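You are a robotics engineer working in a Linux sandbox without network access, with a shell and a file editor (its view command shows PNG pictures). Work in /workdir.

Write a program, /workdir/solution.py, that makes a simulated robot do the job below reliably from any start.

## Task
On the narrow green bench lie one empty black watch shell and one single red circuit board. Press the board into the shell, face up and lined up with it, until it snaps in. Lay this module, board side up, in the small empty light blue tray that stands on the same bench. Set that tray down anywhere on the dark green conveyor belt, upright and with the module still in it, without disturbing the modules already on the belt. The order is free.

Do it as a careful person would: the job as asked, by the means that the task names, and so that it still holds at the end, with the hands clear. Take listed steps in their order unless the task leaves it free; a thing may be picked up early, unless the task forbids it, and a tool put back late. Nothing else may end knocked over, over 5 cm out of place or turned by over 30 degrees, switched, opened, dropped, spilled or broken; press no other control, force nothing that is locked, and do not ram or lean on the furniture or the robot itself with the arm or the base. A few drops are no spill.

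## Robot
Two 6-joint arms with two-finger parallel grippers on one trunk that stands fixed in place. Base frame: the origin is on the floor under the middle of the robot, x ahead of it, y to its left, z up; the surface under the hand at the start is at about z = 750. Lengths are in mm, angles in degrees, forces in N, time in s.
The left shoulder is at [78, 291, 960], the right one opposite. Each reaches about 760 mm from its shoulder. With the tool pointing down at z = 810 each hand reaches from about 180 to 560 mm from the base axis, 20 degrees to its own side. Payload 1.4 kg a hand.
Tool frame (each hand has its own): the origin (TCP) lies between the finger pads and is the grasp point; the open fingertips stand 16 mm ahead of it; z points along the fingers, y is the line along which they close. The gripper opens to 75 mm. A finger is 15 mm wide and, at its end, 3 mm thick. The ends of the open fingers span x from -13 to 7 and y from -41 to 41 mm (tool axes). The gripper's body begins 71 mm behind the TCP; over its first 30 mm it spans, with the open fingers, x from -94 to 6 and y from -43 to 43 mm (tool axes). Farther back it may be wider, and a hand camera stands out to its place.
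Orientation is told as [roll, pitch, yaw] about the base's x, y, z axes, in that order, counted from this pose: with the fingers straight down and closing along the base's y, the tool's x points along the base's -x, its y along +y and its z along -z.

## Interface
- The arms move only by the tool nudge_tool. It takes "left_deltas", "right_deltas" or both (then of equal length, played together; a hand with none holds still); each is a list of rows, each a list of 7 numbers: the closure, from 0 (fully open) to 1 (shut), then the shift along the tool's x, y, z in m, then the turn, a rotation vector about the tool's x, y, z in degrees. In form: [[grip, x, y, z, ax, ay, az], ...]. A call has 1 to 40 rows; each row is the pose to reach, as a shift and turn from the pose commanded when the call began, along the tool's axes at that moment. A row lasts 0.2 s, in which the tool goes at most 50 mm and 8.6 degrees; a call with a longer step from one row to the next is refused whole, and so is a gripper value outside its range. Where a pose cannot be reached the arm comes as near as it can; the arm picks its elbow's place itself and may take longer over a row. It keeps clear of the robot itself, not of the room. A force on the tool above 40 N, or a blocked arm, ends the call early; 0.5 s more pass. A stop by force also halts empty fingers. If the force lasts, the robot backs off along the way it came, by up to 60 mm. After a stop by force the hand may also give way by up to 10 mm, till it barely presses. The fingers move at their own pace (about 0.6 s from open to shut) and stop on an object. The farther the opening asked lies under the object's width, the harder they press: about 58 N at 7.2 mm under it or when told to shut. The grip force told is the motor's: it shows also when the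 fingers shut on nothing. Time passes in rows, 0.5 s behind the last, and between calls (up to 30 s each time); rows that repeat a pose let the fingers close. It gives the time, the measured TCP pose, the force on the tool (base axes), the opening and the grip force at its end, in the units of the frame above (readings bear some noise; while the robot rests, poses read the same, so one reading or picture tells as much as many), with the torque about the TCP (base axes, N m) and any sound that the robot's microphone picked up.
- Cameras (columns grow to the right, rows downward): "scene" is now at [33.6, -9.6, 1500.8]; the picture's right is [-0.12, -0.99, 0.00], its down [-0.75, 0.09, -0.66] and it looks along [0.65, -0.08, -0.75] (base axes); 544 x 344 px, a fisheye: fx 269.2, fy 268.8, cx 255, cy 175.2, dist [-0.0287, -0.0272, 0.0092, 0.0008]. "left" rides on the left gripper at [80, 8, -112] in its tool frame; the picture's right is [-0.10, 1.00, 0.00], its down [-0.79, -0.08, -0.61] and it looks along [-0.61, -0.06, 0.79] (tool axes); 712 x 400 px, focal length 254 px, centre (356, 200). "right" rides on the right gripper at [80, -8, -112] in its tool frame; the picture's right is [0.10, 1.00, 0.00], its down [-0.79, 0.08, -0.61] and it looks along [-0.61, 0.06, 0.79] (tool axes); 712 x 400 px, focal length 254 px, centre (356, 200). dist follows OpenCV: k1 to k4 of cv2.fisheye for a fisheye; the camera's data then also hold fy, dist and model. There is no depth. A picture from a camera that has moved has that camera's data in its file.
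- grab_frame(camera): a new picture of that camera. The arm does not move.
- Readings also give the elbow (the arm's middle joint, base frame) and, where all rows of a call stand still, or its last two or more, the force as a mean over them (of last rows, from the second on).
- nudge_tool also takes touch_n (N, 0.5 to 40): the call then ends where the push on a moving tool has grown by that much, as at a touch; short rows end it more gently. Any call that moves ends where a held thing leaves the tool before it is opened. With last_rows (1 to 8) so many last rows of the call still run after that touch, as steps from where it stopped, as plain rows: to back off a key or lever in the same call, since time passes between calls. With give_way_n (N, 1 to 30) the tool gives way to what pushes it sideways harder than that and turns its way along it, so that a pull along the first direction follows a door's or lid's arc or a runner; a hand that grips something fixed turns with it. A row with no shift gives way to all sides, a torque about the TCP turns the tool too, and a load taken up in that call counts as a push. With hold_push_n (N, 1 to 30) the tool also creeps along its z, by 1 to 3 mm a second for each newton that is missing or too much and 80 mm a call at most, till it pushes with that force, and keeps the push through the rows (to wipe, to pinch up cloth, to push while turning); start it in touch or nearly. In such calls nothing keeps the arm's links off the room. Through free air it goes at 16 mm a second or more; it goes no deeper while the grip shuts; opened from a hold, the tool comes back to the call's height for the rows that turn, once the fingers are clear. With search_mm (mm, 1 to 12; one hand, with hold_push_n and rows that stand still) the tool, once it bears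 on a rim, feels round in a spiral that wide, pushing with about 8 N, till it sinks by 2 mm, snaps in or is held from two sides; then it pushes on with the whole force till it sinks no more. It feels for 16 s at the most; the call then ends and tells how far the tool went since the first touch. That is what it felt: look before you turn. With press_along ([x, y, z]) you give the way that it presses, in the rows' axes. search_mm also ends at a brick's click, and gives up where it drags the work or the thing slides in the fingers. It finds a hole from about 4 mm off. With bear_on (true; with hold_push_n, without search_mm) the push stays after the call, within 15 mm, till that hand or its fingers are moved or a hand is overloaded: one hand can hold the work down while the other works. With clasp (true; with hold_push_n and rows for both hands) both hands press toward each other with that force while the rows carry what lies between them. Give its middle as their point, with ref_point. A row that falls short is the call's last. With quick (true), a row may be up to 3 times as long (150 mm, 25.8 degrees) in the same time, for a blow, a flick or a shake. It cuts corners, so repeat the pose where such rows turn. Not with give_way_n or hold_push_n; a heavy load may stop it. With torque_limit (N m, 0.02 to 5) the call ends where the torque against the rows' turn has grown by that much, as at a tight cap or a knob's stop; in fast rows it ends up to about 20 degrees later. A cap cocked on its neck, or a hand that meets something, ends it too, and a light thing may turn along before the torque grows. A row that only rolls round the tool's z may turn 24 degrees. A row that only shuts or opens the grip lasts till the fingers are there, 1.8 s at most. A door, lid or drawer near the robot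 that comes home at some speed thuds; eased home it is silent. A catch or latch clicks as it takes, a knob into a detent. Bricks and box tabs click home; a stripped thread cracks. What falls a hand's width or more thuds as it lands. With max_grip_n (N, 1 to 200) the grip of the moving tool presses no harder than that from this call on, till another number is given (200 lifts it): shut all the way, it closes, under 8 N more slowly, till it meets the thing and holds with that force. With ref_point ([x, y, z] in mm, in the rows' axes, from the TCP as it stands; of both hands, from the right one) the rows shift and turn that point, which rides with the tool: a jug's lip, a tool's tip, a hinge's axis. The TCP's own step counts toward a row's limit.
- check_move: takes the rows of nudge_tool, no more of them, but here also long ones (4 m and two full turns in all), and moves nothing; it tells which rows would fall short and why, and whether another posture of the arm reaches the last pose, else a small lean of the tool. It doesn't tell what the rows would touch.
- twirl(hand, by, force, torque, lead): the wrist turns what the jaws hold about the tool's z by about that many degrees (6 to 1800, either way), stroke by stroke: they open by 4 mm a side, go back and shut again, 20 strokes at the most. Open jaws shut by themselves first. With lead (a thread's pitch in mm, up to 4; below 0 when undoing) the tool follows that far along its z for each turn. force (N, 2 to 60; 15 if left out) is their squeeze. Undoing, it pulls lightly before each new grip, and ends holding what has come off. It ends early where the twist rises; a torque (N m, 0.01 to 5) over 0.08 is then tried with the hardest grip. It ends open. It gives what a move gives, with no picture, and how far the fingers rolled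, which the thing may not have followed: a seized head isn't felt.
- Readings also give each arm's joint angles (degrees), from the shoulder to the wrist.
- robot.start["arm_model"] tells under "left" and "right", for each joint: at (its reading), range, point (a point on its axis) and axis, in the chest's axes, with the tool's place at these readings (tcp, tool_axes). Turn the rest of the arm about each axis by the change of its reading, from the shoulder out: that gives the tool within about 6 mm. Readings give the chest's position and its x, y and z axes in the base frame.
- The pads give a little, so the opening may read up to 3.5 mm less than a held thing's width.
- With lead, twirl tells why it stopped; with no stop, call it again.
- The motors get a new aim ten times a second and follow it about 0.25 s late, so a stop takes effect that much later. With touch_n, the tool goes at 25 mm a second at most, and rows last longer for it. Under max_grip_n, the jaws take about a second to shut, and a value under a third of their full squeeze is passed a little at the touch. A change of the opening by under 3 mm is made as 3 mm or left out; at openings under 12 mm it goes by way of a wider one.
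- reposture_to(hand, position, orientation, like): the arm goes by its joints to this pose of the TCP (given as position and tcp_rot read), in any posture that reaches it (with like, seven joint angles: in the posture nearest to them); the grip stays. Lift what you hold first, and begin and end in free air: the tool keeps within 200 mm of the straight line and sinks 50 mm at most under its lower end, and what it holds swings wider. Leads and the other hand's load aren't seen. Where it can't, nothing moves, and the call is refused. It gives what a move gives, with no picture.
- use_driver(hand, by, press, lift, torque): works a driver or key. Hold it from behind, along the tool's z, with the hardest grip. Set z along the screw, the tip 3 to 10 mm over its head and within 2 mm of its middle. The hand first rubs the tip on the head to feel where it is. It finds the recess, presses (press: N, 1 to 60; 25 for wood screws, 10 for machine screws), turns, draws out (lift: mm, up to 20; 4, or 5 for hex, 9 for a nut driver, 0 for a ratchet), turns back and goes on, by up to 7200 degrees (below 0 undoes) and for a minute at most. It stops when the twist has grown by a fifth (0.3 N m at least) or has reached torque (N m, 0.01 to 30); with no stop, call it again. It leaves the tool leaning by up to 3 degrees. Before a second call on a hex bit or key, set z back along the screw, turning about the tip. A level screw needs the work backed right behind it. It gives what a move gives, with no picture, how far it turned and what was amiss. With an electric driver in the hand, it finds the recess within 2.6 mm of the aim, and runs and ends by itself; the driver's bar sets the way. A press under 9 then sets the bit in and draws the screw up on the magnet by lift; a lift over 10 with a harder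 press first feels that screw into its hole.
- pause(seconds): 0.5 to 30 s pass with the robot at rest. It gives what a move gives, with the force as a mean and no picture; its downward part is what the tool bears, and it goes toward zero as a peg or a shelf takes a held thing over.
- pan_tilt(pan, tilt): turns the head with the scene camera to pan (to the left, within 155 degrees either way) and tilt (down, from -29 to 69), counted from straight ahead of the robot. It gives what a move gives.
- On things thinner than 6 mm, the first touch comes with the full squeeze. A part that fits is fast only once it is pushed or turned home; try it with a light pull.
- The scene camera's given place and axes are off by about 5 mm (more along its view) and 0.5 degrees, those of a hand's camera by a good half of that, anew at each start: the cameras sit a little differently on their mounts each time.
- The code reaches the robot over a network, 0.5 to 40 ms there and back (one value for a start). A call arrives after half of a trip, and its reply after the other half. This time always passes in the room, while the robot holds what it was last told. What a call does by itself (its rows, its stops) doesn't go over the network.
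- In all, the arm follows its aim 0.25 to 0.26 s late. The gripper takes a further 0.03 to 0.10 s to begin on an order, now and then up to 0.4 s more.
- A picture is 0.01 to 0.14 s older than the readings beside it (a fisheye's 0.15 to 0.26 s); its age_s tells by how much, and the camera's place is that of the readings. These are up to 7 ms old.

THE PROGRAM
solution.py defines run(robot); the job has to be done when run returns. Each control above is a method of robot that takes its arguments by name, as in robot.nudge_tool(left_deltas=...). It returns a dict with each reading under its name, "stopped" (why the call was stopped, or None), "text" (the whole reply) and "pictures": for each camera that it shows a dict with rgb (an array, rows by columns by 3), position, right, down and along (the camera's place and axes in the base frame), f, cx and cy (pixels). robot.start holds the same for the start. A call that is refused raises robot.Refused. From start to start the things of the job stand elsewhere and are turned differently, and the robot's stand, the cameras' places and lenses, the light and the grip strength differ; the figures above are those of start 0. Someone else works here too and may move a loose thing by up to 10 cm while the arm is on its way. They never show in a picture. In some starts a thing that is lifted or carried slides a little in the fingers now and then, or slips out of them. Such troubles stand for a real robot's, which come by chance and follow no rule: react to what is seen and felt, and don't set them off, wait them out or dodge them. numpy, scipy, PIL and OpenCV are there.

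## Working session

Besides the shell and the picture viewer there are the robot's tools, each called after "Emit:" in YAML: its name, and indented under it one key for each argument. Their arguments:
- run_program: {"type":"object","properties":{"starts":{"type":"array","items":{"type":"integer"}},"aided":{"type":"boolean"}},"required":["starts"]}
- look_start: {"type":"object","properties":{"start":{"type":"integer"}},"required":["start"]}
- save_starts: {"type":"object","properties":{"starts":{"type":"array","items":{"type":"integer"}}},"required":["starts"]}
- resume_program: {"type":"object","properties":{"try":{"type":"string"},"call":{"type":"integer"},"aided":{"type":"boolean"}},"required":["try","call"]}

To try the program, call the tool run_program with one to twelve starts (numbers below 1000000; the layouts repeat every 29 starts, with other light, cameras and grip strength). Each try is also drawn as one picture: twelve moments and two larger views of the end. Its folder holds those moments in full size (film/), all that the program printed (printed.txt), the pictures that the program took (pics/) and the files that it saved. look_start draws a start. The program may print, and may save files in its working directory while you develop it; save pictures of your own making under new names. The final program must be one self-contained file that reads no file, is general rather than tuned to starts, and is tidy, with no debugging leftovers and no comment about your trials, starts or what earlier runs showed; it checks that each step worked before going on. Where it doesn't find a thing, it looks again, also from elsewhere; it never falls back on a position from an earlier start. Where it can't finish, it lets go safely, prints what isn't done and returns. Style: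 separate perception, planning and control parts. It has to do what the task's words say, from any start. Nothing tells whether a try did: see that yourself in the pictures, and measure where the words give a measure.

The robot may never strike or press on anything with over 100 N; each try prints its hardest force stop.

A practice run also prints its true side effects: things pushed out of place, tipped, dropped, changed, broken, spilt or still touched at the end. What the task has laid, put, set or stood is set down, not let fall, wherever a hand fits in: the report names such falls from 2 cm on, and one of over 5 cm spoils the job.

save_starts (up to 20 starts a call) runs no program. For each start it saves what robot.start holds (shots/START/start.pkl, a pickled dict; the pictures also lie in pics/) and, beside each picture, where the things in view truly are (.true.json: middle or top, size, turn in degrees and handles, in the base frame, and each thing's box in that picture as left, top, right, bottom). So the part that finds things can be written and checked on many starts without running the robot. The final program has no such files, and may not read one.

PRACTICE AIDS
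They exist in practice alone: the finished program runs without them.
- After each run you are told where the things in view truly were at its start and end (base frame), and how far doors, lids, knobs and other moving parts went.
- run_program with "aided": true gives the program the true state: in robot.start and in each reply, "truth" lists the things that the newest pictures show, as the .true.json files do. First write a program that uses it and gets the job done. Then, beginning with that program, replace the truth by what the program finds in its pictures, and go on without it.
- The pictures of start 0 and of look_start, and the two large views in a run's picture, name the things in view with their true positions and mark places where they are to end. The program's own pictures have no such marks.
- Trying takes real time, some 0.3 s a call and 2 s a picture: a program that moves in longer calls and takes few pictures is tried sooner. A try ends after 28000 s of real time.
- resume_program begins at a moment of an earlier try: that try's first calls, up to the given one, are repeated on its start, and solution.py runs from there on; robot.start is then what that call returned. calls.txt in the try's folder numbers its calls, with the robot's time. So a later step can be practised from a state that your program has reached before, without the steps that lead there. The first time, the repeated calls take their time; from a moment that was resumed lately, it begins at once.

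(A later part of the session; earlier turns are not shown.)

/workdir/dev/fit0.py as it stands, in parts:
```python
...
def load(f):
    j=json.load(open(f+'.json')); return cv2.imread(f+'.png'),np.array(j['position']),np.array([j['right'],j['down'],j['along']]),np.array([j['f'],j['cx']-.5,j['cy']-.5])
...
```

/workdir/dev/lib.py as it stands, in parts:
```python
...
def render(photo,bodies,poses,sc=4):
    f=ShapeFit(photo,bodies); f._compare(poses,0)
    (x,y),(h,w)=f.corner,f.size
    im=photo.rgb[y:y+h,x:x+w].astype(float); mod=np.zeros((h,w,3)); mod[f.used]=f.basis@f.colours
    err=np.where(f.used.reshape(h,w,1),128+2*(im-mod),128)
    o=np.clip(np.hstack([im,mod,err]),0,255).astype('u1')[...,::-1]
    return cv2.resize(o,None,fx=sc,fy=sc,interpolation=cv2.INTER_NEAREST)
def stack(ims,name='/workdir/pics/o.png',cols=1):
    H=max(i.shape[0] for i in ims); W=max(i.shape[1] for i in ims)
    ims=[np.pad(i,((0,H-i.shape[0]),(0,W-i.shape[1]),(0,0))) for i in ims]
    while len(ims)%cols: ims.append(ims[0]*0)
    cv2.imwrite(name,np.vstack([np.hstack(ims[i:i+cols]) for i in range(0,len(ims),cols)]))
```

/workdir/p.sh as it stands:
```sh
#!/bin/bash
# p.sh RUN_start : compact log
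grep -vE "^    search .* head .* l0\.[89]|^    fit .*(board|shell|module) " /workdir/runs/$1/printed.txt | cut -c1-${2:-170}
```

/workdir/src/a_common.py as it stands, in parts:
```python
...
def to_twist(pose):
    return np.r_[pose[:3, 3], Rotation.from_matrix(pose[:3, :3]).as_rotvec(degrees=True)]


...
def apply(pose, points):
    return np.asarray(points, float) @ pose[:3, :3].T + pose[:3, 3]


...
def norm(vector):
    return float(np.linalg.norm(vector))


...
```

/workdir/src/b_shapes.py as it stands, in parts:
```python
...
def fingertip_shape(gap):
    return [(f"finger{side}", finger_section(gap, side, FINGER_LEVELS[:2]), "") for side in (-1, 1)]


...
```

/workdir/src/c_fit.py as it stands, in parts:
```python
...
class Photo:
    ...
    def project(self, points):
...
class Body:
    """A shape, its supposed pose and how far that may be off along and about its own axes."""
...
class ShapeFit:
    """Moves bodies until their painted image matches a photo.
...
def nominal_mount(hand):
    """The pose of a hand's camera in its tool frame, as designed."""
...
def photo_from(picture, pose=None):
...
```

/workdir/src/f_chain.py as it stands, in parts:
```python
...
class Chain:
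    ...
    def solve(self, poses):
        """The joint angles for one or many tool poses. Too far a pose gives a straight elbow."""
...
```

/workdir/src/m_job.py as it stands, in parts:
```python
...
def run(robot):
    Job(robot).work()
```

```bash
cd /workdir && cat src/k_arm.py src/m_job.py
```

```text
# --------------------------------------------------------------------------------------
# Control: one arm
# --------------------------------------------------------------------------------------

class Arm:
    """Moves one arm. Its joints trail their command by friction, so the command leads by as much."""
    MOST_ROWS = 20
    FRICTION_LAG = np.array([0.2, 0.55, 0.3, 0.3, 0.28, 0.2])
    STIFFNESS = np.array([80.0, 80.0, 80.0, 10.0, 10.0, 10.0]) * np.radians(1) ** 2 * 1000

    def __init__(self, robot, hand):
        self.robot, self.hand, self.reading = robot, hand, robot.start
        self.chain = Chain(robot.start["arm_model"][hand], np.array(robot.start["chest position"]))
        self.mount, self.calibrated, self.snaps = nominal_mount(hand), False, 0
        self.closure = 1 - min(self.gap, FULL_GAP) / FULL_GAP
        self.command, self.in_step = self.pose, False

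    @property
    def pose(self):
        return shift(*self._read("position")) @ turn(*self._read("tcp_rot")) @ DOWN

    @property
    def gap(self):
        return self._read("finger_gap")

    def _read(self, name):
        return self.reading[f"{self.hand}_{name}"]

    def picture(self):
        return self.robot.grab_frame(camera=self.hand)["pictures"][self.hand]

    def photo(self):
        return hand_photo(self.picture(), self.pose, self.mount, self.gap)

    def calibrate(self):
        """Find the camera's place from pictures of the fingertips. Only in free air."""
        shots = []
        for gap in (62, 45, 29):
            self.grip(gap)
            shots.append((self.picture(), self.gap))
        mount = fit_mount(shots, self.mount)
        if mount is not None:
            self.mount, self.calibrated = mount, True

    def get_in_step(self):
        """Give an absolute command, so that it is known exactly. Only in free air."""
        if not self.in_step:
            self.command = self.pose
            self.reading = self.robot.reposture_to(hand=self.hand, position=self._read("position"),
                                                   orientation=self._read("tcp_rot"))
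            self.in_step = True

    def send(self, commands, **options):
        """Play commanded poses, one to a row."""
        for first in range(0, len(commands), self.MOST_ROWS):
            batch = commands[first:first + self.MOST_ROWS]
            twists = [to_twist(inv(self.command) @ pose) * ([0.001] * 3 + [1] * 3) for pose in batch]
            rows = [[float(self.closure)] + twist.tolist() for twist in twists]
            self.reading = self.robot.nudge_tool(**{f"{self.hand}_deltas": rows}, **options)
            self.command = batch[-1]
            self.snaps += any("snap" in line for line in self.reading["text"].splitlines() if "heard" in line)
            if self.reading["stopped"] or "out of reach" in self.reading["text"]:
                self.command, self.in_step = self.pose, False
                raise Trouble(self.reading["stopped"] or f"the {self.hand} arm fell short")

    def follow(self, poses):
        """Pass through poses, leading each joint in the way that it has to go."""
        joints = self.chain.solve(self.pose)
        lead, commands = self.chain.solve(self.command) - joints, []
        for wanted in self.chain.solve(np.array(poses)):
            way, share = np.sign(wanted - joints), np.clip(np.abs(wanted - joints) / 0.12, 0, 1)
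            lead += share * (way * np.clip(way * lead, self.FRICTION_LAG, 2.5 * self.FRICTION_LAG) - lead)
            commands.append(self.chain.forward(wanted + lead))
            joints = wanted
        self.send(commands)

    def move(self, goal, step=35.0):
        """Go along a straight line, by so many mm in a row."""
        self.follow(self.chain.line(self.pose, goal, step))

    def _ramp(self, joints, rows=3):
        first = self.chain.solve(self.command)
        self.send([self.chain.forward(first + (joints - first) * (row + 1) / rows) for row in range(rows)])

    def _slopes(self, held, axes):
        """How a frame on the tool shifts and turns along some axes, for a degree of each joint."""
        joints = self.chain.solve(self.pose)
        origin = shift(*(self.pose @ held - axes)[:3, 3]) @ axes
        riding = inv(self.chain.forward(joints)) @ origin
        return np.array([to_twist(inv(origin) @ self.chain.forward(joints + 0.1 * probe) @ riding) / 0.1
                         for probe in np.eye(6)]).T

    def creep(self, down, held, goal):
        """Sink a little with shoulder and elbow, and steer a held frame toward a goal with the wrist.

        No heavy joint has to turn back for this, so none sticks or jumps.
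        """
        slopes, sideways = self._slopes(held, goal), [0, 1, 5]
        error = -to_twist(inv(goal) @ self.pose @ held)[sideways]
        change = np.zeros(6)
        change[1:3] = np.linalg.lstsq(slopes[:3, 1:3], [0, 0, -down], rcond=None)[0]
        change[3:] = np.clip(0.7 * np.linalg.solve(slopes[sideways, 3:], error), -0.8, 0.8)
        command = self.chain.solve(self.command)
        lead, way = command - self.chain.solve(self.pose), np.sign(change)
        least = self.FRICTION_LAG * [0, 1, 1, 0.5, 0.5, 0.5]
        slack = way * np.maximum(least - way * lead, 0) * np.clip(np.abs(change) / 0.12, 0, 1)
        self._ramp(command + change + slack)

    def touch_down(self, most):
        """Go on downward in small steps until the hand no longer follows. False if it touched nothing."""
        sag = self.pose[2, 3] - self.command[2, 3]
        for _ in range(int(most / 2.5)):
            self.send([shift(z=-1.25 * row) @ self.command for row in (1, 2)])
            if self.pose[2, 3] - self.command[2, 3] - sag > 3.5:
                return True
        return False

    def push_until_snap(self, most):
        """Press straight down with the fingertips, harder and harder, and ease off again."""
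        per_newton = -self._slopes(shift(z=TIP_Z), np.eye(4))[2] / self.STIFFNESS
        relaxed, snaps = self.chain.solve(self.command), self.snaps
        for force in np.arange(3.0, most, 3.0):
            self._ramp(relaxed + force * per_newton)
            if self.snaps > snaps:
                break
        self._ramp(relaxed, rows=6)

    def grip(self, gap, force=200):
        self.closure = float(np.clip(1 - gap / FULL_GAP, 0, 1))
        self.send([self.command], max_grip_n=force)


# --------------------------------------------------------------------------------------
# Control: handling the things
# --------------------------------------------------------------------------------------

class Worker:
    """Looks, picks up, sets down, inserts and presses, with one arm at a time."""
    HEAD_POSES = ((0, 58), (14, 52), (-14, 64))
    OVER_TRAY = BENCH_Z + TRAY_SIZE[2] + 4

    def __init__(self, robot):
        self.robot, self.scene = robot, Scene()
        self.arms = {hand: Arm(robot, hand) for hand in HANDS}
        self.arm, self.load, self.held = None, None, None

    @property
    def planner(self):
        return Planner({hand: arm.chain for hand, arm in self.arms.items()}, self.scene.layout, self.scene.in_play())

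    # Getting about

    def travel(self, goal, *ignored):
        """Take the working arm to a tool pose: high when it is empty, low when it carries something."""
        arm, planner = self.arm, self.planner
        poses, ease = planner.route(arm.hand, arm.pose, goal, planner.outfit(arm.gap, self.load, self.held),
                                    planner.obstacles(self.load, *ignored), BENCH_Z if self.load else self.OVER_TRAY)
        if ease < -8:
            raise Trouble(f"there is no free way for the {arm.hand} arm")
        if poses:
            arm.follow(poses)

    def hover(self, tool, lifts):
        planner = self.planner
        points = planner.outfit(self.arm.gap, self.load, self.held)
        self.travel(planner.hover(self.arm.hand, tool, points, planner.obstacles(self.load), lifts))

    def park(self, arm):
        side = 1 if arm.hand == "left" else -1
        pose, self.arm = shift(200, 460 * side, 960) @ turn(z=30 * side) @ DOWN, arm
        if norm((arm.pose - pose)[:3, 3]) > 30:
            arm.get_in_step()
            self.travel(pose) if self.scene.layout else arm.move(pose)

    def use(self, hand):
        """Work with this hand, with the other one out of the way."""
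        for other in self.arms.values():
            if other.hand != hand:
                self.park(other)
        self.arm = self.arms[hand]
        self.arm.get_in_step()
        return self.arm

    # Looking

    def head_photo(self):
        """The head camera's picture with the arms, and what they carry, masked out."""
        photo = photo_from(self.robot.grab_frame(camera="scene")["pictures"]["scene"])
        cube, clouds = at(rectangle(0, 0, 70, 70), -35, 35), []
        for arm in self.arms.values():
            shoulder, elbow, wrist, hub, axis = arm.chain.links(arm.chain.solve(arm.pose))
            links = [(shoulder, elbow), (elbow, wrist), (wrist, hub, hub + 56 * axis, arm.pose[:3, 3] / 3 + hub * 2 / 3)]
            clouds += [np.vstack([cube + place for place in link]) for link in links]
            clouds.append(apply(arm.pose, gripper_points(arm.gap)))
        if self.load:
            clouds.append(apply(self.arm.pose @ self.held, self.load.points))
        return photo.without(clouds, 5)

    def survey(self):
        """Find all the things, with the head from several sides and then, if need be, with the hands."""
        for arm in self.arms.values():
            self.park(arm)
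        for pan, tilt in self.HEAD_POSES:
            self.robot.pan_tilt(pan=pan, tilt=tilt)
            missing = self.scene.survey(self.head_photo())
            if not missing:
                return
        for thing in missing:
            if self.scene.layout is None or not self.scan_for(thing):
                raise Trouble(f"the {thing.name} is nowhere to be seen")

    def scan_for(self, thing):
        layout = self.scene.layout
        for y in (-220, -80, 80, 220):
            arm = self.use("right" if y < 0 else "left")
            for x in (layout.edge + 60, layout.edge + 150):
                self.travel(shift(x, y, 860) @ turn(y=-20) @ DOWN)
                if self.scene.spot(arm.photo(), thing, np.array([x + 30, y, BENCH_Z])):
                    return True
        return False

    def approach(self, thing, grasp, gap):
        """Bring the empty hand over a thing, and give the thing's exact pose."""
        arm = self.arm
        arm.grip(gap)
        self.hover(thing.pose @ grasp, (68, 56, 44, 32))
        self.scene.check(self.head_photo(), None)
        if not arm.calibrated and thing is not self.scene.tray:
            arm.calibrate()
            arm.grip(gap)
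        return self.scene.locate(arm.photo(), thing)

    def look_at_load(self, doubt=IN_HAND, softening=ShapeFit.WIDE):
        """See how the load sits in the fingers now. Gives the photo, with a small load masked out."""
        photo = self.arm.photo()
        pose = refine(photo, self.load.shape, self.arm.pose @ self.held, doubt, softening).pose
        self.held = inv(self.arm.pose) @ pose
        return photo.without(clouds_of(self.load.shape, pose))

    # Picking up and setting down

    def pick(self, thing, hand, grasp):
        arm = self.use(hand)
        pose = self.approach(thing, grasp, thing.opening)
        for lift, step in ((30, 12), (0, 6)) if thing is self.scene.tray else ((28, 12), (11, 5), (0, 3)):
            arm.move(pose @ shift(z=lift) @ grasp, step)
            pose = refine(arm.photo(), thing.shape, pose, CLOSE).pose
        miss = to_twist(inv(pose @ grasp) @ arm.pose)
        if norm(miss[:2]) > thing.play / 3 or miss[2] < -7:
            raise Trouble(f"the fingers did not get round the {thing.name}")
        arm.grip(0, thing.squeeze)
        self.load, self.held = thing, inv(arm.pose) @ pose
        if not self.is_holding():
            raise Trouble(f"the fingers missed the {thing.name}")
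        arm.move(shift(z=20) @ arm.pose, 7)
        self.look_at_load()
        if not self.is_holding() or abs((self.held @ grasp)[2, 3]) > 9:
            raise Trouble(f"the {thing.name} did not come up with the hand")

    def is_holding(self):
        return self.load is not None and self.arm.closure == 1 and 0.25 < self.arm.gap / self.load.width < 1.6

    def set_down(self, goal):
        arm, thing = self.arm, self.load
        arm.move(shift(z=8) @ goal @ inv(self.held), 8)
        arm.touch_down(28)
        self.let_go()
        thing.pose = levelled(arm.pose @ self.held, goal[2, 3])
        arm.move(shift(z=26) @ arm.pose, 9)

    def let_go(self):
        thing, self.load = self.load, None
        self.arm.grip(thing.opening)

    def carry(self, thing, plan):
        """Bring a thing to a place on the bench or the belt."""
        self.pick(thing, plan.hand, plan.grasp)
        self.travel(shift(z=22) @ plan.goal @ inv(self.held))
        self.scene.check(self.head_photo(), thing)
        self.look_at_load()
        self.set_down(plan.goal)

    def lay_in_tray(self, plan):
        module, tray = self.scene.module, self.scene.tray
        self.pick(module, plan.hand, plan.grasp)
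        self.scene.check(self.head_photo(), module)
        self.travel(shift(z=58) @ plan.goal @ inv(self.held))
        place = inv(tray.pose) @ plan.goal
        pose = self.scene.locate(self.look_at_load(), tray)
        self.arm.move(pose @ shift(z=54) @ place @ inv(self.held), 10)
        self.arm.move(pose @ shift(z=26) @ place @ inv(self.held), 10)
        self.set_down(refine(self.look_at_load(), TRAY, pose, TRACKED).pose @ place)
        module.pose = plan.goal

    # Assembling

    def insert(self):
        """Lower the board in the hand into the shell's pocket and let go of it."""
        arm, scene = self.arm, self.scene
        self.travel(scene.shell.pose @ Planner.VIEWING @ inv(self.held))
        scene.check(self.head_photo(), scene.board)
        shell = scene.locate(self.look_at_load(), scene.shell)
        for attempt in range(8):
            if attempt % 3 == 0:
                arm.move(shell @ Planner.VIEWING @ inv(self.held), 10)
                shell = refine(self.look_at_load(), SHELL, shell, CLOSE).pose
            shell, seated = self.lower_into(shell)
            if seated:
                self.let_go()
                scene.board.pose = scene.shell.pose
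                arm.move(shift(z=22) @ arm.pose, 6)
                return
            arm.move(shift(z=12) @ arm.pose, 4)
        raise Trouble("the board does not go into the shell")

    def lower_into(self, shell):
        """One try: steer while sinking, wait over the rim until all is in line, then go in."""
        arm, pushed = self.arm, 0.0
        arm.move(shell @ shift(z=26) @ SEATING @ inv(self.held), 8)
        arm.move(shell @ shift(z=16) @ SEATING @ inv(self.held), 3)
        for _ in range(18):
            photo = self.look_at_load((1, 1, 1, 1, 1, 1), (1, 0, 0))
            shell = refine(photo, SHELL, shell, TRACKED, ShapeFit.NARROW).pose
            board = self.held @ inv(SEATING)
            offset = to_twist(inv(shell) @ arm.pose @ board)
            in_line = norm(offset[:2]) < 0.55 and abs(offset[5]) < 1.2
            if is_seated(offset) and (offset[2] < 1.6 or pushed > 8):
                return shell, True
            if pushed > 11 or (offset[2] < 7.6 and pushed > 5 and not is_seated(offset) and norm(offset[:2]) > 1.2):
                break
            if pushed or in_line and offset[2] < 11:
                down = 2.5
                pushed += down
            else:
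                down = float(np.clip(offset[2] - 9.5, 0, 2.5)) if offset[2] > 8 else 0.0
            arm.creep(down, board, shell)
        return shell, False

    def press(self):
        """Press the board home, if it lies in the pocket. False if it lies askew."""
        scene, module = self.scene, self.scene.module
        module.pose = scene.board.pose
        plan = self.planner.press(module, scene.shell, scene.board)
        arm = self.use(plan.hand)
        shell = self.approach(module, plan.grasp, 48)
        arm.move(shell @ shift(z=28) @ plan.grasp, 12)
        shell, board = ShapeFit(arm.photo(), [Body(SHELL, shell, CLOSE),
                                              Body(SEATED_BOARD, shell @ shift(z=PCB_SEAT_Z + 1), IN_HAND)]).run().poses
        if not is_seated(to_twist(inv(shell @ shift(z=PCB_SEAT_Z)) @ board)):
            return False
        arm.grip(0)
        arm.move(shell @ shift(z=11) @ plan.grasp, 4)
        snaps = arm.snaps
        if not arm.touch_down(22):
            raise Trouble("the fingers found nothing to press")
        arm.push_until_snap(34)
        scene.snapped = arm.snaps > snaps
        arm.move(shift(z=24) @ arm.pose, 6)
        if not scene.snapped:
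            raise Trouble("the board did not snap in")
        return True

    # When something has gone wrong

    def recover(self):
        """Set down what is still in the hand, and get the hand up and clear."""
        arm = self.arm
        if arm is None:
            return
        if self.load and not self.is_holding():
            self.let_go()
        if not arm.in_step:
            arm.send([shift(z=lift) @ arm.command for lift in (6, 12, 18)])
            arm.get_in_step()
        if self.load:
            self.look_at_load()
            self.load.pose = levelled(arm.pose @ self.held, BENCH_Z)
            spots, detour = self.planner.spots(self.load)
            spot = spots[(self.planner.access(self.load, arm.hand, inv(self.held), spots, True) + detour).argmin()]
            self.travel(shift(z=22) @ spot @ inv(self.held))
            self.set_down(spot)


# --------------------------------------------------------------------------------------
# Control: the job
# --------------------------------------------------------------------------------------

class Job:
    """Takes the next step that the scene calls for, and looks afresh after any trouble."""
    MOST_STEPS = 30
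    MOST_TROUBLES = 10

    def __init__(self, robot):
        self.worker, self.troubles = Worker(robot), (Trouble, robot.Refused)
        self.scene, self.module_laid, self.must_survey = self.worker.scene, False, True

    def left_to_do(self):
        scene = self.scene
        loaded = scene.snapped and scene.in_tray(scene.module)
        return [step for step, done in (("press the board into the shell", scene.snapped),
                                        ("lay the module in the tray", loaded),
                                        ("set the tray on the belt", loaded and scene.tray_on_belt())) if not done]

    def assemble(self):
        worker, scene = self.worker, self.scene
        if scene.board_on_shell():
            if not worker.press():
                worker.carry(scene.board, worker.planner.transfer(scene.board, *worker.planner.spots(scene.board)))
            return
        hand, thing, plan = worker.planner.prepare(*scene.things)
        if thing:
            worker.carry(thing, plan)
        else:
            worker.pick(scene.board, hand, scene.board.grasps[0][0])
            worker.insert()

    def load_tray(self):
        worker, scene = self.worker, self.scene
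        plan, last = worker.planner.next_move(scene.module, *worker.planner.in_tray(scene.module, scene.tray))
        if scene.in_tray(scene.module) and (plan.cost > 1.2 or not last):
            self.module_laid = True
        elif last:
            worker.lay_in_tray(plan)
            self.module_laid = self.must_survey = True
        else:
            worker.carry(scene.module, plan)

    def deliver(self):
        worker, scene = self.worker, self.scene
        plan, _ = worker.planner.next_move(scene.tray, *worker.planner.on_belt(scene.tray))
        scene.module.pose = None
        self.must_survey = True
        worker.carry(scene.tray, plan)

    def step(self):
        """One step further. True when all is done."""
        scene = self.scene
        if self.must_survey:
            self.worker.survey()
            self.must_survey = False
            self.module_laid = self.module_laid and scene.in_tray(scene.module)
        if not scene.snapped:
            self.assemble()
        elif not self.module_laid:
            self.load_tray()
        elif not scene.tray_on_belt():
            self.deliver()
        else:
            return True
        return False

    def work(self):
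        troubles = 0
        for _ in range(self.MOST_STEPS):
            try:
                if self.step():
                    print("Done: the tray stands on the belt with the module in it.")
                    return
            except self.troubles as trouble:
                print(f"Trouble: {trouble}")
                self.must_survey, troubles = True, troubles + 1
                self.clear_up()
                if troubles >= self.MOST_TROUBLES:
                    break
        print("Not done: " + "; ".join(self.left_to_do() or ["make sure that all is in place"]) + ".")

    def clear_up(self):
        for _ in range(3):
            try:
                self.worker.recover()
                return
            except self.troubles as trouble:
                print(f"Trouble while clearing up: {trouble}")


def run(robot):
    Job(robot).work()
```

```bash
cd /workdir && cat dev/trace.py dev/lib.py; ls runs | tail -20; ls dev
```

```text
# ---- dev tracing (not part of the final program)
import pickle as _pk, time as _tm, traceback as _tb
np.set_printoptions(precision=2,suppress=True,linewidth=220)
_LOG=[]; _R=None
def _d(T): return '(%.1f,%.1f,%.1f t%.1f,%.1f y%.1f)'%(*T[:3,3],*(T[:2,2]*57.3),yaw_of(T))
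class _Spy:
    def __init__(s,robot): s.robot=robot; s.start=s.last=robot.start; s.n=0; s.Refused=robot.Refused; s.seen={}
    def __getattr__(s,name):
        def f(**kw):
            r=getattr(s.robot,name)(**kw); s.n+=1
            if name=='grab_frame':
                for t in r.get('truth',[]):
                    if 'centre' in t and ('glued' in t['name'] or 'light blue' in t['name']): s.seen[t['name'][-6:]]=t
            else:
                s.last=r
                extra=[l for l in r['text'].split('\n') if not l.startswith(('t:','left_','right_','chest','head','stops so','right joints allow','left joints allow'))]
                if extra: print('   !!',s.n,name,extra)
            return r
        return f
    def tr(s): return ' '.join('%s%s/%d/%d'%(k[-3:],[int(v) for v in t['centre']],t['yaw'],t['tilt']) for k,t in s.seen.items())
def _wrap(owner,name,before=None,after=None):
    f=globals()[name] if owner is None else getattr(owner,name)
    def g(*a,**k):
        if before: before(*a,**k)
        r=f(*a,**k)
        if after: after(r,*a,**k)
        return r
    if owner is None: globals()[name]=g
    else: setattr(owner,name,g)
def _sn(sh): return {id(SHELL):'shell',id(BOARD):'board',id(MODULE):'module',id(TRAY):'tray'}.get(id(sh),'?')
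def _ref(r,ph,sh,pose,doubt,*a):
    _LOG.append((_R.n,_sn(sh),_pk.dumps((ph.pose,ph.focal,ph.centre,np.packbits(ph.free))),pose,r.pose,doubt))
    if doubt not in (TRACKED,(1,1,1,1,1,1)) or sh is TRAY: print('    fit',_R.n,_sn(sh),_d(r.pose),'moved',to_twist(inv(pose)@r.pose).round(1),'m%.2f'%r.misfit)
    else: _ref.m=r.misfit
_wrap(None,'refine',after=_ref)
_wrap(None,'search',after=lambda r,ph,sh,*a,**k:print('    search',_R.n,'hand' if ph.dist is None else 'head',_sn(sh),_d(r[0]),'l%.2f'%r[1]))
_wrap(None,'fit_mount',after=lambda r,s,m:print('    mount',None if r is None else (r-m)[:3,3]))
_seat=is_seated; _lastoff=[None]
def is_seated(o):
    if o is not _lastoff[0]: print('      off',_R.n,o,'m%.2f'%getattr(_ref,'m',0))
    _lastoff[0]=o; return _seat(o)
for _n in ('survey','pick','set_down','insert','lower_into','press','lay_in_tray','recover','carry'):
    _wrap(Worker,_n,before=lambda s,*a,_n=_n:print('>>',_R.n,'t%.0f'%_R.last['t'],_n,*[x.name if isinstance(x,Thing) else x if isinstance(x,str) else '%s %s c%.2f'%(x.hand,_d(x.goal),x.cost) if isinstance(x,Plan) else '' for x in a],_R.tr() if _n!='lower_into' else ''))
_wrap(Planner,'route',after=lambda r,s,h,a,b,*x:print('    route',h,_d(b),len(r[0]),'e%.0f'%r[1]) if r[1]<14 else None)
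_wrap(Arm,'grip',after=lambda r,s,g,*a:print('    shut',_R.n,s.gap) if g==0 else None)
_wrap(Arm,'touch_down',before=lambda s,m:setattr(s,'_z',s.pose[2,3]),after=lambda r,s,m:print('    touch',r,'%.1f'%(s._z-s.pose[2,3]),s._read('force')))
_wrap(Arm,'_ramp',after=lambda r,s,*a,**k:print('    push',s.pose[:3,3],s._read('force')) if s.gap<3 else None)
def run(robot):
    global _R
    _R=_Spy(robot); t0=_tm.process_time()
    try: Job(_R).work()
    except Exception: print(_tb.format_exc())
    finally: print('calls',_R.n,'t',_R.last['t'],'cpu %.0f'%(_tm.process_time()-t0)); _pk.dump(_LOG,open('log.pkl','wb'))
import sys,glob,pickle,time
sys.path.insert(0,'/workdir')
for f in sorted(glob.glob('/workdir/src/[a-y]_*.py')): exec(compile(open(f).read(),f,'exec'))
np.set_printoptions(precision=2,suppress=True,linewidth=200)
def rpose(r,h): return shift(*r[h+'_position'])@turn(*r[h+'_tcp_rot'])@DOWN
def desc(T): return f'{T[:3,3]} tilt {T[:2,2]*57.3} yaw {yaw_of(T):.1f}'
def render(photo,bodies,poses,sc=4):
    f=ShapeFit(photo,bodies); f._compare(poses,0)
    (x,y),(h,w)=f.corner,f.size
    im=photo.rgb[y:y+h,x:x+w].astype(float); mod=np.zeros((h,w,3)); mod[f.used]=f.basis@f.colours
    err=np.where(f.used.reshape(h,w,1),128+2*(im-mod),128)
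    o=np.clip(np.hstack([im,mod,err]),0,255).astype('u1')[...,::-1]
    return cv2.resize(o,None,fx=sc,fy=sc,interpolation=cv2.INTER_NEAREST)
def stack(ims,name='/workdir/pics/o.png',cols=1):
    H=max(i.shape[0] for i in ims); W=max(i.shape[1] for i in ims)
    ims=[np.pad(i,((0,H-i.shape[0]),(0,W-i.shape[1]),(0,0))) for i in ims]
    while len(ims)%cols: ims.append(ims[0]*0)
    cv2.imwrite(name,np.vstack([np.hstack(ims[i:i+cols]) for i in range(0,len(ims),cols)]))
010_start10
011_start10
012_start10
012_start26
012_start3
013_start26
014_start0
014_start1
014_start12
014_start13
014_start14
014_start18
014_start19
014_start22
014_start23
014_start27
014_start3
014_start7
015_start17
016_start17
D.pkl
beam.py
col.py
crop.py
e1.py
e2.py
e3.py
e4.py
e5.py
e6.py
err1.py
err2.py
fing.py
fing2.py
fit0.py
fit1.py
fit2.py
g1.py
j1.py
j2.py
kin.py
lib.py
lib0.py
old_chain.py
rect.py
sheet.py
t1.py
t2.py
t3.py
t4.py
t5.py
t6.py
t7.py
t8.py
t9.py
trace.py
truth.py
v1.py
v2.py
views_b.pkl
views_s.pkl
xarm.py
xlib.py
```

```bash
cd /workdir && ls runs/016_start17 runs/016_start17/pics | head -150 | tr '\n' ' '; ./p.sh 016_start17 200 | head -150
```

```text
runs/016_start17: calls.txt film film.png log.pkl pics printed.txt solution.py  runs/016_start17/pics: 000_left.json 000_left.png 000_right.json 000_right.png 000_scene.json 000_scene.png 007_scene.json 007_scene.png 012_scene.json 012_scene.png 014_right.json 014_right.png 016_right.json 016_right.png 018_right.json 018_right.png 020_right.json 020_right.png 023_right.json 023_right.png 025_right.json 025_right.png 027_right.json 027_right.png 031_right.json 031_right.png 033_scene.json 033_scene.png 034_right.json 034_right.png 036_right.json 036_right.png 039_right.json 039_right.png 042_right.json 042_right.png 044_right.json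 044_right.png 046_right.json 046_right.png 048_right.json 048_right.png 051_right.json 051_right.png 053_right.json 053_right.png 055_right.json 055_right.png 057_right.json 057_right.png 063_scene.json 063_scene.png 064_right.json 064_right.png 066_right.json 066_right.png 090_scene.json 090_scene.png 092_left.json 092_left.png 094_left.json 094_left.png 096_left.json 096_left.png 098_left.json 098_left.png 101_left.json 101_left.png 103_left.json 103_left.png 105_left.json 105_left.png 109_left.json 109_left.png 110_scene.json 110_scene.png 112_left.json 112_left.png 113_left.json 113_left.png 125_scene.json 125_scene.png 129_scene.json 129_scene.png 131_left.json 131_left.png 133_left.json 133_left.png 135_left.json 135_left.png 137_left.json 137_left.png 139_left.json 139_left.png 142_left.json 142_left.png 144_left.json 144_left.png 147_left.json 147_left.png 148_scene.json 148_scene.png 149_left.json 149_left.png 161_scene.json 161_scene.png 164_scene.json 164_scene.png 166_left.json 166_left.png 168_left.json 168_left.png 170_left.json 170_left.png 172_left.json 172_left.png 174_left.json 174_left.png 176_left.json 176_left.png 179_left.json 179_left.png 182_left.json 182_left.png 183_scene.json 183_scene.png 184_left.json 184_left.png 196_scene.json 196_scene.png 199_scene.json 199_scene.png 201_left.json 201_left.png 203_left.json 203_left.png 205_left.json 205_left.png 207_left.json 207_left.png >> 0 t0 survey 
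>> 6 t8 pick board right  ule[296, -30, 755]/-2/0 ray[344, 224, 774]/16/0
    mount [-1.97  1.17  2.77]
    search 18 hand board (417.7,-140.8,750.0 t0.0,0.0 y90.0) l0.94
    shut 25 16.0
>> 27 t28 insert ule[296, -30, 755]/-2/0 ray[344, 224, 774]/16/0 ard[408, -129, 770]/90/2
    search 30 hand shell (293.3,-27.6,750.0 t0.0,0.0 y0.0) l0.83
>> 32 t34 lower_into  
      off 35 [ 1.5   0.5  16.61  0.37 -0.1   0.01] m0.36
      off 37 [-0.28  0.76 16.15  0.44  0.09  0.05] m0.30
      off 39 [-0.68  0.2  13.19  0.25  0.39 -0.13] m0.20
      off 41 [-0.52 -0.34 10.75  0.34  0.5  -0.05] m0.24
      off 43 [-0.5  -0.33  9.03  0.16  0.38 -0.01] m0.20
      off 45 [-0.28 -0.1   8.48  0.18  0.13 -0.13] m0.19
      off 47 [ 0.09 -0.2   4.83  0.27  0.28  0.03] m0.24
      off 49 [ 0.18  0.18  1.68  0.36  0.04 -0.  ] m0.23
      off 51 [0.4  0.37 1.47 0.28 0.08 0.09] m0.25
>> 53 t51 press ule[296, -30, 755]/-3/2 ray[344, 224, 774]/16/0 ard[310, -23, 758]/-2/2
    search 57 hand module (293.4,-29.9,750.0 t0.0,0.0 y0.0) l0.91
      off 59 [-1.1  -0.28  3.25  0.92  0.81  0.29] m0.25
    shut 60 0.0
    touch True 4.4 [-2.8, -2.4, 3.2]
    push [299.2 -28.6 774.2] [0.6, -0.2, 5.9]
    push [299.4 -28.8 773.9] [-1.0, -1.5, 9.7]
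    push [299.3 -28.7 773.4] [1.6, 0.5, 11.5]
    push [299.4 -28.8 773. ] [-0.8, 0.2, 14.3]
   !! 70 nudge_tool ['heard: snap']
    push [299.2 -28.9 771.9] [-2.1, -1.5, 17.5]
    push [298.6 -27.7 773.4] [-3.8, -3.0, 2.6]
>> 72 t70 lay_in_tray left (319.8,211.4,754.0 t0.0,0.0 y20.0) c0.17 ule[296, -30, 755]/-3/0 ray[344, 224, 774]/16/0 ard[309, -23, 758]/-2/0
>> 72 t70 pick module left  ule[296, -30, 755]/-3/0 ray[344, 224, 774]/16/0 ard[309, -23, 758]/-2/0
    mount None
    search 86 hand module (294.7,-26.0,750.0 t0.0,0.0 y0.0) l0.92
    shut 93 16.2
    search 98 hand tray (304.7,209.9,750.0 t0.0,0.0 y-160.0) l0.84
Trouble: the tray is not under the hand
>> 98 t98 recover ule[325, 216, 818]/22/3 ray[344, 224, 774]/16/0 ard[335, 228, 821]/22/3
>> 100 t102 set_down  ule[325, 216, 818]/22/3 ray[344, 224, 774]/16/0 ard[335, 228, 821]/22/3
    touch True 2.9 [-3.4, 1.7, 2.5]
>> 106 t108 survey ule[325, 216, 818]/22/3 ray[344, 224, 774]/16/0 ard[335, 228, 821]/22/3
    search 109 head module (283.2,160.5,754.0 t0.0,0.0 y-110.0) l0.55
>> 109 t113 lay_in_tray left (319.8,211.4,754.0 t0.0,0.0 y20.0) c0.16 ule[326, 89, 755]/1/0 ray[344, 224, 774]/16/0 ard[335, 228, 821]/22/3
>> 109 t113 pick module left  ule[326, 89, 755]/1/0 ray[344, 224, 774]/16/0 ard[335, 228, 821]/22/3
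    mount None
    search 120 hand module (321.3,91.5,750.0 t0.0,0.0 y0.0) l0.95
    shut 127 16.2
Trouble: the tray is no longer where it was
>> 130 t132 recover ule[325, 86, 772]/2/0 ray[344, 224, 774]/16/0 ard[338, 94, 774]/3/0
>> 132 t134 set_down  ule[325, 86, 772]/2/0 ray[344, 224, 774]/16/0 ard[338, 94, 774]/3/0
    touch True 4.7 [-3.2, 1.9, 4.3]
>> 139 t141 survey ule[325, 86, 772]/2/0 ray[344, 224, 774]/16/0 ard[338, 94, 774]/3/0
    search 142 head module (283.2,160.5,754.0 t0.0,0.0 y-110.0) l0.55
>> 142 t146 lay_in_tray left (319.8,211.4,754.0 t0.0,0.0 y20.0) c0.16 ule[321, 92, 755]/3/0 ray[344, 224, 774]/16/0 ard[338, 94, 774]/3/0
>> 142 t146 pick module left  ule[321, 92, 755]/3/0 ray[344, 224, 774]/16/0 ard[338, 94, 774]/3/0
    mount None
    search 153 hand module (316.3,95.0,750.0 t0.0,0.0 y0.0) l0.94
    shut 160 16.2
Trouble: the tray is no longer where it was
>> 163 t165 recover ule[320, 90, 772]/3/0 ray[344, 224, 774]/16/0 ard[332, 98, 774]/4/0
>> 165 t167 set_down  ule[320, 90, 772]/3/0 ray[344, 224, 774]/16/0 ard[332, 98, 774]/4/0
    touch True 5.3 [-1.0, 0.1, 5.0]
>> 172 t174 survey ule[320, 90, 772]/3/0 ray[344, 224, 774]/16/0 ard[332, 98, 774]/4/0
    search 175 head module (283.2,160.5,754.0 t0.0,0.0 y-110.0) l0.55
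>> 175 t179 lay_in_tray left (319.8,211.4,754.0 t0.0,0.0 y20.0) c0.16 ule[322, 90, 755]/3/0 ray[344, 224, 774]/16/0 ard[332, 98, 774]/4/0
>> 175 t179 pick module left  ule[322, 90, 755]/3/0 ray[344, 224, 774]/16/0 ard[332, 98, 774]/4/0
    mount None
    search 186 hand module (317.6,93.6,750.0 t0.0,0.0 y0.0) l0.93
    shut 193 16.0
Trouble: the tray is no longer where it was
>> 196 t199 recover ule[320, 88, 772]/4/1 ray[344, 224, 774]/16/0 ard[332, 97, 774]/4/1
>> 198 t201 set_down  ule[320, 88, 772]/4/1 ray[344, 224, 774]/16/0 ard[332, 97, 774]/4/1
    touch True 5.9 [-1.3, -0.2, 3.8]
>> 205 t208 survey ule[320, 88, 772]/4/1 ray[344, 224, 774]/16/0 ard[332, 97, 774]/4/1
    search 208 head module (283.2,160.5,754.0 t0.0,0.0 y-110.0) l0.55
>> 208 t214 lay_in_tray left (319.8,211.4,754.0 t0.0,0.0 y20.0) c0.16 ule[325, 90, 755]/1/0 ray[344, 224, 774]/16/0 ard[332, 97, 774]/4/1
>> 208 t214 pick module left  ule[325, 90, 755]/1/0 ray[344, 224, 774]/16/0 ard[332, 97, 774]/4/1
    mount None
    search 219 hand module (320.5,92.8,750.0 t0.0,0.0 y0.0) l0.95
    shut 226 16.2
Trouble: the tray is no longer where it was
>> 229 t232 recover ule[322, 88, 772]/1/0 ray[344, 224, 774]/16/0 ard[335, 95, 775]/1/0
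>> 231 t234 set_down  ule[322, 88, 772]/1/0 ray[344, 224, 774]/16/0 ard[335, 95, 775]/1/0
    touch True 4.6 [0.9, -0.4, 3.6]
>> 238 t241 survey ule[322, 88, 772]/1/0 ray[344, 224, 774]/16/0 ard[335, 95, 775]/1/0
    search 241 head module (287.1,160.5,754.0 t0.0,0.0 y-120.0) l0.53
>> 241 t246 lay_in_tray left (314.2,207.9,754.0 t0.0,0.0 y20.0) c0.17 ule[325, 89, 755]/2/0 ray[344, 224, 774]/16/0 ard[335, 95, 775]/1/0
>> 241 t246 pick module left  ule[325, 89, 755]/2/0 ray[344, 224, 774]/16/0 ard[335, 95, 775]/1/0
    mount None
    search 252 hand module (320.5,91.5,750.0 t0.0,0.0 y0.0) l0.95
Trouble: the fingers did not get round the module
>> 258 t262 recover ule[326, 89, 756]/2/4 ray[344, 224, 774]/16/0 ard[339, 97, 757]/2/4
>> 258 t262 survey ule[326, 89, 756]/2/4 ray[344, 224, 774]/16/0 ard[339, 97, 757]/2/4
    search 262 head module (287.1,160.5,754.0 t0.0,0.0 y-120.0) l0.53
>> 262 t268 lay_in_tray left (314.2,207.9,754.0 t0.0,0.0 y20.0) c0.17 ule[325, 89, 755]/2/0 ray[344, 224, 774]/16/0 ard[339, 97, 757]/2/4
>> 262 t268 pick module left  ule[325, 89, 755]/2/0 ray[344, 224, 774]/16/0 ard[339, 97, 757]/2/4
    mount None
    search 273 hand module (320.5,91.5,750.0 t0.0,0.0 y0.0) l0.94
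    shut 280 16.2
Trouble: the tray is no longer where it was
>> 283 t287 recover ule[324, 87, 772]/2/1 ray[344, 224, 774]/16/0 ard[337, 95, 774]/2/1
>> 285 t289 set_down  ule[324, 87, 772]/2/1 ray[344, 224, 774]/16/0 ard[337, 95, 774]/2/1
    touch True 4.6 [0.9, -1.7, 3.8]
>> 292 t296 survey ule[324, 87, 772]/2/1 ray[344, 224, 774]/16/0 ard[337, 95, 774]/2/1
    search 295 head module (283.2,160.5,754.0 t0.0,0.0 y-110.0) l0.55
>> 295 t302 lay_in_tray left (319.8,211.4,754.0 t0.0,0.0 y20.0) c0.16 ule[321, 91, 755]/2/0 ray[344, 224, 774]/16/0 ard[337, 95, 774]/2/1
>> 295 t302 pick module left  ule[321, 91, 755]/2/0 ray[344, 224, 774]/16/0 ard[337, 95, 774]/2/1
    mount None
    search 306 hand module (316.3,93.6,750.0 t0.0,0.0 y0.0) l0.95
    shut 313 16.2
Trouble: the tray is no longer where it was
>> 316 t320 recover ule[320, 90, 773]/3/0 ray[344, 224, 774]/16/0 ard[332, 98, 775]/3/0
>> 318 t322 set_down  ule[320, 90, 773]/3/0 ray[344, 224, 774]/16/0 ard[332, 98, 775]/3/0
    touch True 6.1 [-0.1, 0.1, 3.3]
>> 325 t329 survey ule[320, 90, 773]/3/0 ray[344, 224, 774]/16/0 ard[332, 98, 775]/3/0
    search 328 head module (287.1,160.5,754.0 t0.0,0.0 y-120.0) l0.53
>> 328 t334 lay_in_tray left (314.2,207.9,754.0 t0.0,0.0 y20.0) c0.17 ule[322, 89, 755]/5/0 ray[344, 224, 774]/16/0 ard[332, 98, 775]/3/0
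>> 328 t334 pick module left  ule[322, 89, 755]/5/0 ray[344, 224, 774]/16/0 ard[332, 98, 775]/3/0
    mount None
    search 339 hand module (317.6,91.5,750.0 t0.0,0.0 y0.0) l0.93
    shut 346 0.0
Trouble: the fingers missed the module
>> 346 t352 recover ule[322, 89, 755]/5/0 ray[344, 224, 774]/16/0 ard[335, 98, 757]/5/0
>> 347 t354 survey ule[322, 89, 755]/5/0 ray[344, 224, 774]/16/0 ard[335, 98, 757]/5/0
    search 351 head module (283.2,160.5,754.0 t0.0,0.0 y-110.0) l0.55
>> 351 t360 lay_in_tray left (319.8,211.4,754.0 t0.0,0.0 y20.0) c0.16 ule[322, 88, 755]/5/0 ray[344, 224, 774]/16/0 ard[335, 98, 757]/5/0
>> 351 t360 pick module left  ule[322, 88, 755]/5/0 ray[344, 224, 774]/16/0 ard[335, 98, 757]/5/0
    mount None
    search 362 hand module (318.4,92.8,750.0 t0.0,0.0 y0.0) l0.93
    shut 369 16.2
Trouble: the tray is no longer where it was
>> 372 t379 recover ule[320, 86, 772]/5/0 ray[344, 224, 774]/16/0 ard[333, 95, 774]/5/0
>> 374 t381 set_down  ule[320, 86, 772]/5/0 ray[344, 224, 774]/16/0 ard[333, 95, 774]/5/0
    touch True 7.6 [-0.5, 0.2, 4.6]
Not done: lay the module in the tray; set the tray on the belt.
calls 382 t 388.6 cpu 57
```

```bash
cd /workdir && python3 - <<'E'
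import cv2,numpy as np
d='runs/016_start17/pics/'
a=[cv2.imread(d+f) for f in ['092_left.png','096_left.png','113_left.png','014_right.png']]
cv2.imwrite('pics/o.png',np.vstack([np.hstack(a[:2]),np.hstack(a[2:])]))
E
cat runs/016_start17/pics/092_left.json | head -40; head -20 runs/016_start17/calls.txt
```

```text
{"position": [249.8, -30.2, 949.3], "right": [-0.0382, 0.9993, -0.0074], "down": [0.8138, 0.0353, 0.58], "along": [0.5798, 0.0162, -0.8146], "f": 253.6, "cx": 356.0, "cy": 200.0, "age_s": 0.028}1 0.7 s reposture_to
2 3.4 s nudge_tool
3 4.2 s reposture_to
4 6.9 s nudge_tool
5 8.0 s pan_tilt
6 8.0 s grab_frame
7 11.0 s nudge_tool
8 15.7 s nudge_tool
9 16.8 s nudge_tool
10 16.8 s grab_frame
11 17.9 s nudge_tool
12 18.0 s grab_frame
13 18.9 s nudge_tool
14 18.9 s grab_frame
15 19.6 s nudge_tool
16 19.6 s grab_frame
17 20.5 s nudge_tool
18 20.5 s grab_frame
19 22.2 s nudge_tool
20 22.2 s grab_frame
```

View /workdir/pics/o.png

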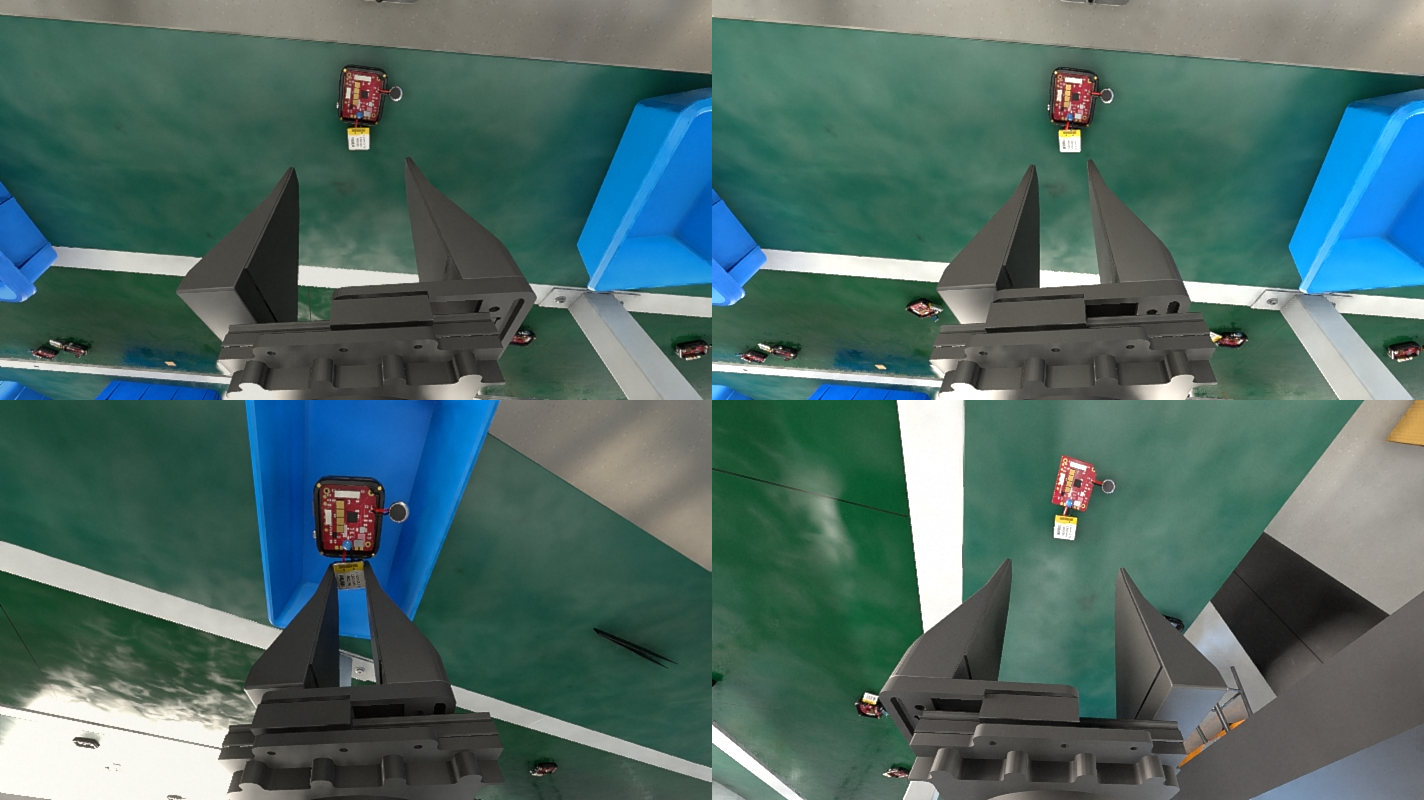

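```bash
cd /workdir && cat > dev/t10.py <<'E'
exec(open('/workdir/dev/lib.py').read())
import json
def pic(f):
    j=json.load(open(f+'.json')); j['rgb']=cv2.imread(f+'.png')[...,::-1].copy(); return j
d='/workdir/runs/016_start17/pics/'
for hand,fs in (('left',['092','094','096']),('right',['014','016','018'])):
    mount=nominal_mount(hand); rays=[];ims=[]
    for f,gap in zip(fs,(62,45,29)):
        picture=pic(d+f+'_'+hand)
        for layer in fingertip_shape(gap):
            photo, tip = photo_from(picture, mount), layer[1][0]
            column, row = np.round(photo.project(tip)).astype(int)
            photo.free[:] = False
            photo.free[row - 14:row + 24, column - 20:column + 20] = True
            b=[Body([layer], np.eye(4), (3, 3, 0.01, 0.01, 0.01, 0.01))]
            match = ShapeFit(photo, b).run()
            print(hand,gap,column,row,to_twist(match.pose),'%.2f'%match.misfit)
            ray = apply(match.pose, tip) - mount[:3, 3]
            rays.append((tip, np.eye(3) - np.outer(ray, ray) / (ray @ ray)))
            ims.append(render(photo,b,match.poses,2))
    leash = np.eye(3) * (0.1 / 2.5) ** 2
    place = np.linalg.solve(sum(across for _, across in rays) + leash, sum(across @ tip for tip, across in rays) + leash @ mount[:3, 3])
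    print(place-mount[:3,3],[round(norm(across @ (tip - place)),2) for tip, across in rays])
    if hand=='left': stack(ims,cols=2)
E
export OMP_NUM_THREADS=1; python3 dev/t10.py
```

```text
left 62 301 169 [-1.18  5.51  0.    0.    0.   -0.  ] 0.15
left 62 409 160 [ 1.37 -1.43  0.   -0.    0.   -0.  ] 0.06
left 45 315 168 [-2.74 -3.42 -0.    0.    0.    0.  ] 0.17
left 45 394 161 [ 1.6 -1.8  0.  -0.   0.  -0. ] 0.07
left 29 329 166 [-0.22  4.16  0.    0.    0.   -0.  ] 0.17
left 29 380 162 [ 1.95 -2.43  0.    0.   -0.   -0.  ] 0.09
[ 4.84  0.31 -8.76] [3.77, 1.25, 5.64, 1.45, 3.2, 2.45]
right 62 302 160 [ 0.74 -1.41  0.   -0.    0.   -0.  ] 0.06
right 62 410 169 [-0.68  0.21  0.   -0.    0.   -0.  ] 0.29
right 45 317 161 [ 0.75 -1.39  0.    0.    0.   -0.  ] 0.05
right 45 396 168 [-0.22 -0.49  0.   -0.    0.   -0.  ] 0.24
right 29 331 162 [ 0.77 -1.37  0.    0.    0.   -0.  ] 0.04
right 29 382 166 [-0.13 -0.77  0.   -0.    0.   -0.  ] 0.17
[-1.81  1.07  2.82] [0.48, 0.8, 0.46, 0.38, 0.49, 0.35]
```

View /workdir/pics/o.png

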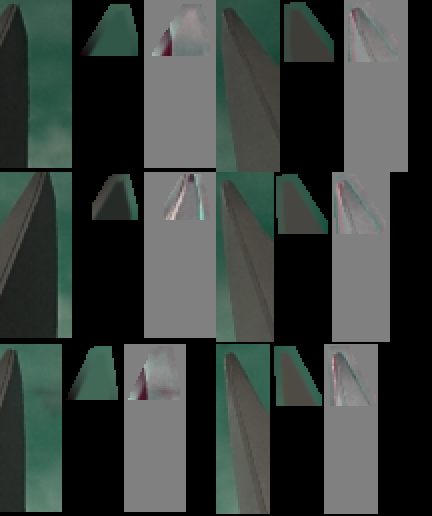

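```bash
cd /workdir && cat > dev/t10.py <<'E'
exec(open('/workdir/dev/lib.py').read())
import json,os
def pic(f):
    j=json.load(open(f+'.json')); j['rgb']=cv2.imread(f+'.png')[...,::-1].copy(); return j
d='/workdir/runs/016_start17/pics/'
def fit(picture,gap,mount,ims):
    out=[]
    for layer in fingertip_shape(gap):
        photo, tip = photo_from(picture, mount), layer[1][0]
        photo.rgb=2*(photo.rgb[...,1:2].astype(float)-photo.rgb[...,:1])+np.zeros(3)+30
        column, row = np.round(photo.project(tip)).astype(int)
        photo.free[:] = False
        photo.free[row - 18:row + 26, column - 28:column + 28] = True
        b=[Body([layer], np.eye(4), (4, 4, 0.01, 0.01, 0.01, 0.01))]
        match = ShapeFit(photo, b).run((6,6,5,4,3,2,1,0,0,0))
        print('   ',gap,to_twist(match.pose)[:2],'%.2f'%match.misfit,match.colour[layer[0]][0].round(),end='')
        ims.append(render(photo,b,match.poses,2))
    print()
ims=[]
for hand,fs in (('left',['092','094','096','098']),('left',['131','133','135','137']),('left',['166','168','170','172']),('right',['014','016','018','020'])):
    mount=nominal_mount(hand); print(hand)
    for f,gap in zip(fs,(62,45,29,29)): fit(pic(d+f+'_'+hand),gap,mount,ims)
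stack(ims[:8]+ims[-8:],cols=4)
E
export OMP_NUM_THREADS=1; python3 dev/t10.py
```

```text
left
    62 [ 2.1  -4.13] 0.04 33.0    62 [ 1.87 -2.4 ] 0.04 28.0
    45 [ 2.11 -3.9 ] 0.05 32.0    45 [ 1.85 -2.58] 0.06 27.0
    29 [-3.42  3.87] 0.12 108.0    29 [ 1.94 -2.84] 0.06 25.0
    29 [-3.96  3.68] 0.10 102.0    29 [ 1.86 -2.82] 0.05 25.0
left
    62 [-3.67  5.69] 0.08 109.0    62 [ 1.79 -2.48] 0.04 31.0
    45 [-3.95  4.23] 0.08 93.0    45 [ 1.87 -2.66] 0.04 31.0
    29 [-2.36  5.08] 0.07 100.0    29 [ 1.82 -2.85] 0.04 29.0
    29 [-1.9  5.3] 0.07 100.0    29 [ 1.78 -2.84] 0.04 29.0
left
    62 [-4.55  4.88] 0.09 109.0    62 [ 1.9  -2.49] 0.04 31.0
    45 [-3.31  4.86] 0.06 95.0    45 [ 1.89 -2.66] 0.04 31.0
    29 [ 1.9  -3.77] 0.05 36.0    29 [ 1.82 -2.87] 0.04 29.0
    29 [ 1.89 -3.75] 0.04 36.0    29 [ 1.8  -2.85] 0.04 28.0
right
    62 [ 0.63 -2.06] 0.05 32.0    62 [ 1.03 -2.03] 0.03 26.0
    45 [ 0.56 -2.07] 0.06 32.0    45 [ 0.96 -2.02] 0.03 27.0
    29 [ 0.52 -1.97] 0.04 29.0    29 [ 0.94 -2.09] 0.03 28.0
    29 [ 0.54 -1.97] 0.04 29.0    29 [ 0.91 -2.07] 0.03 28.0
```

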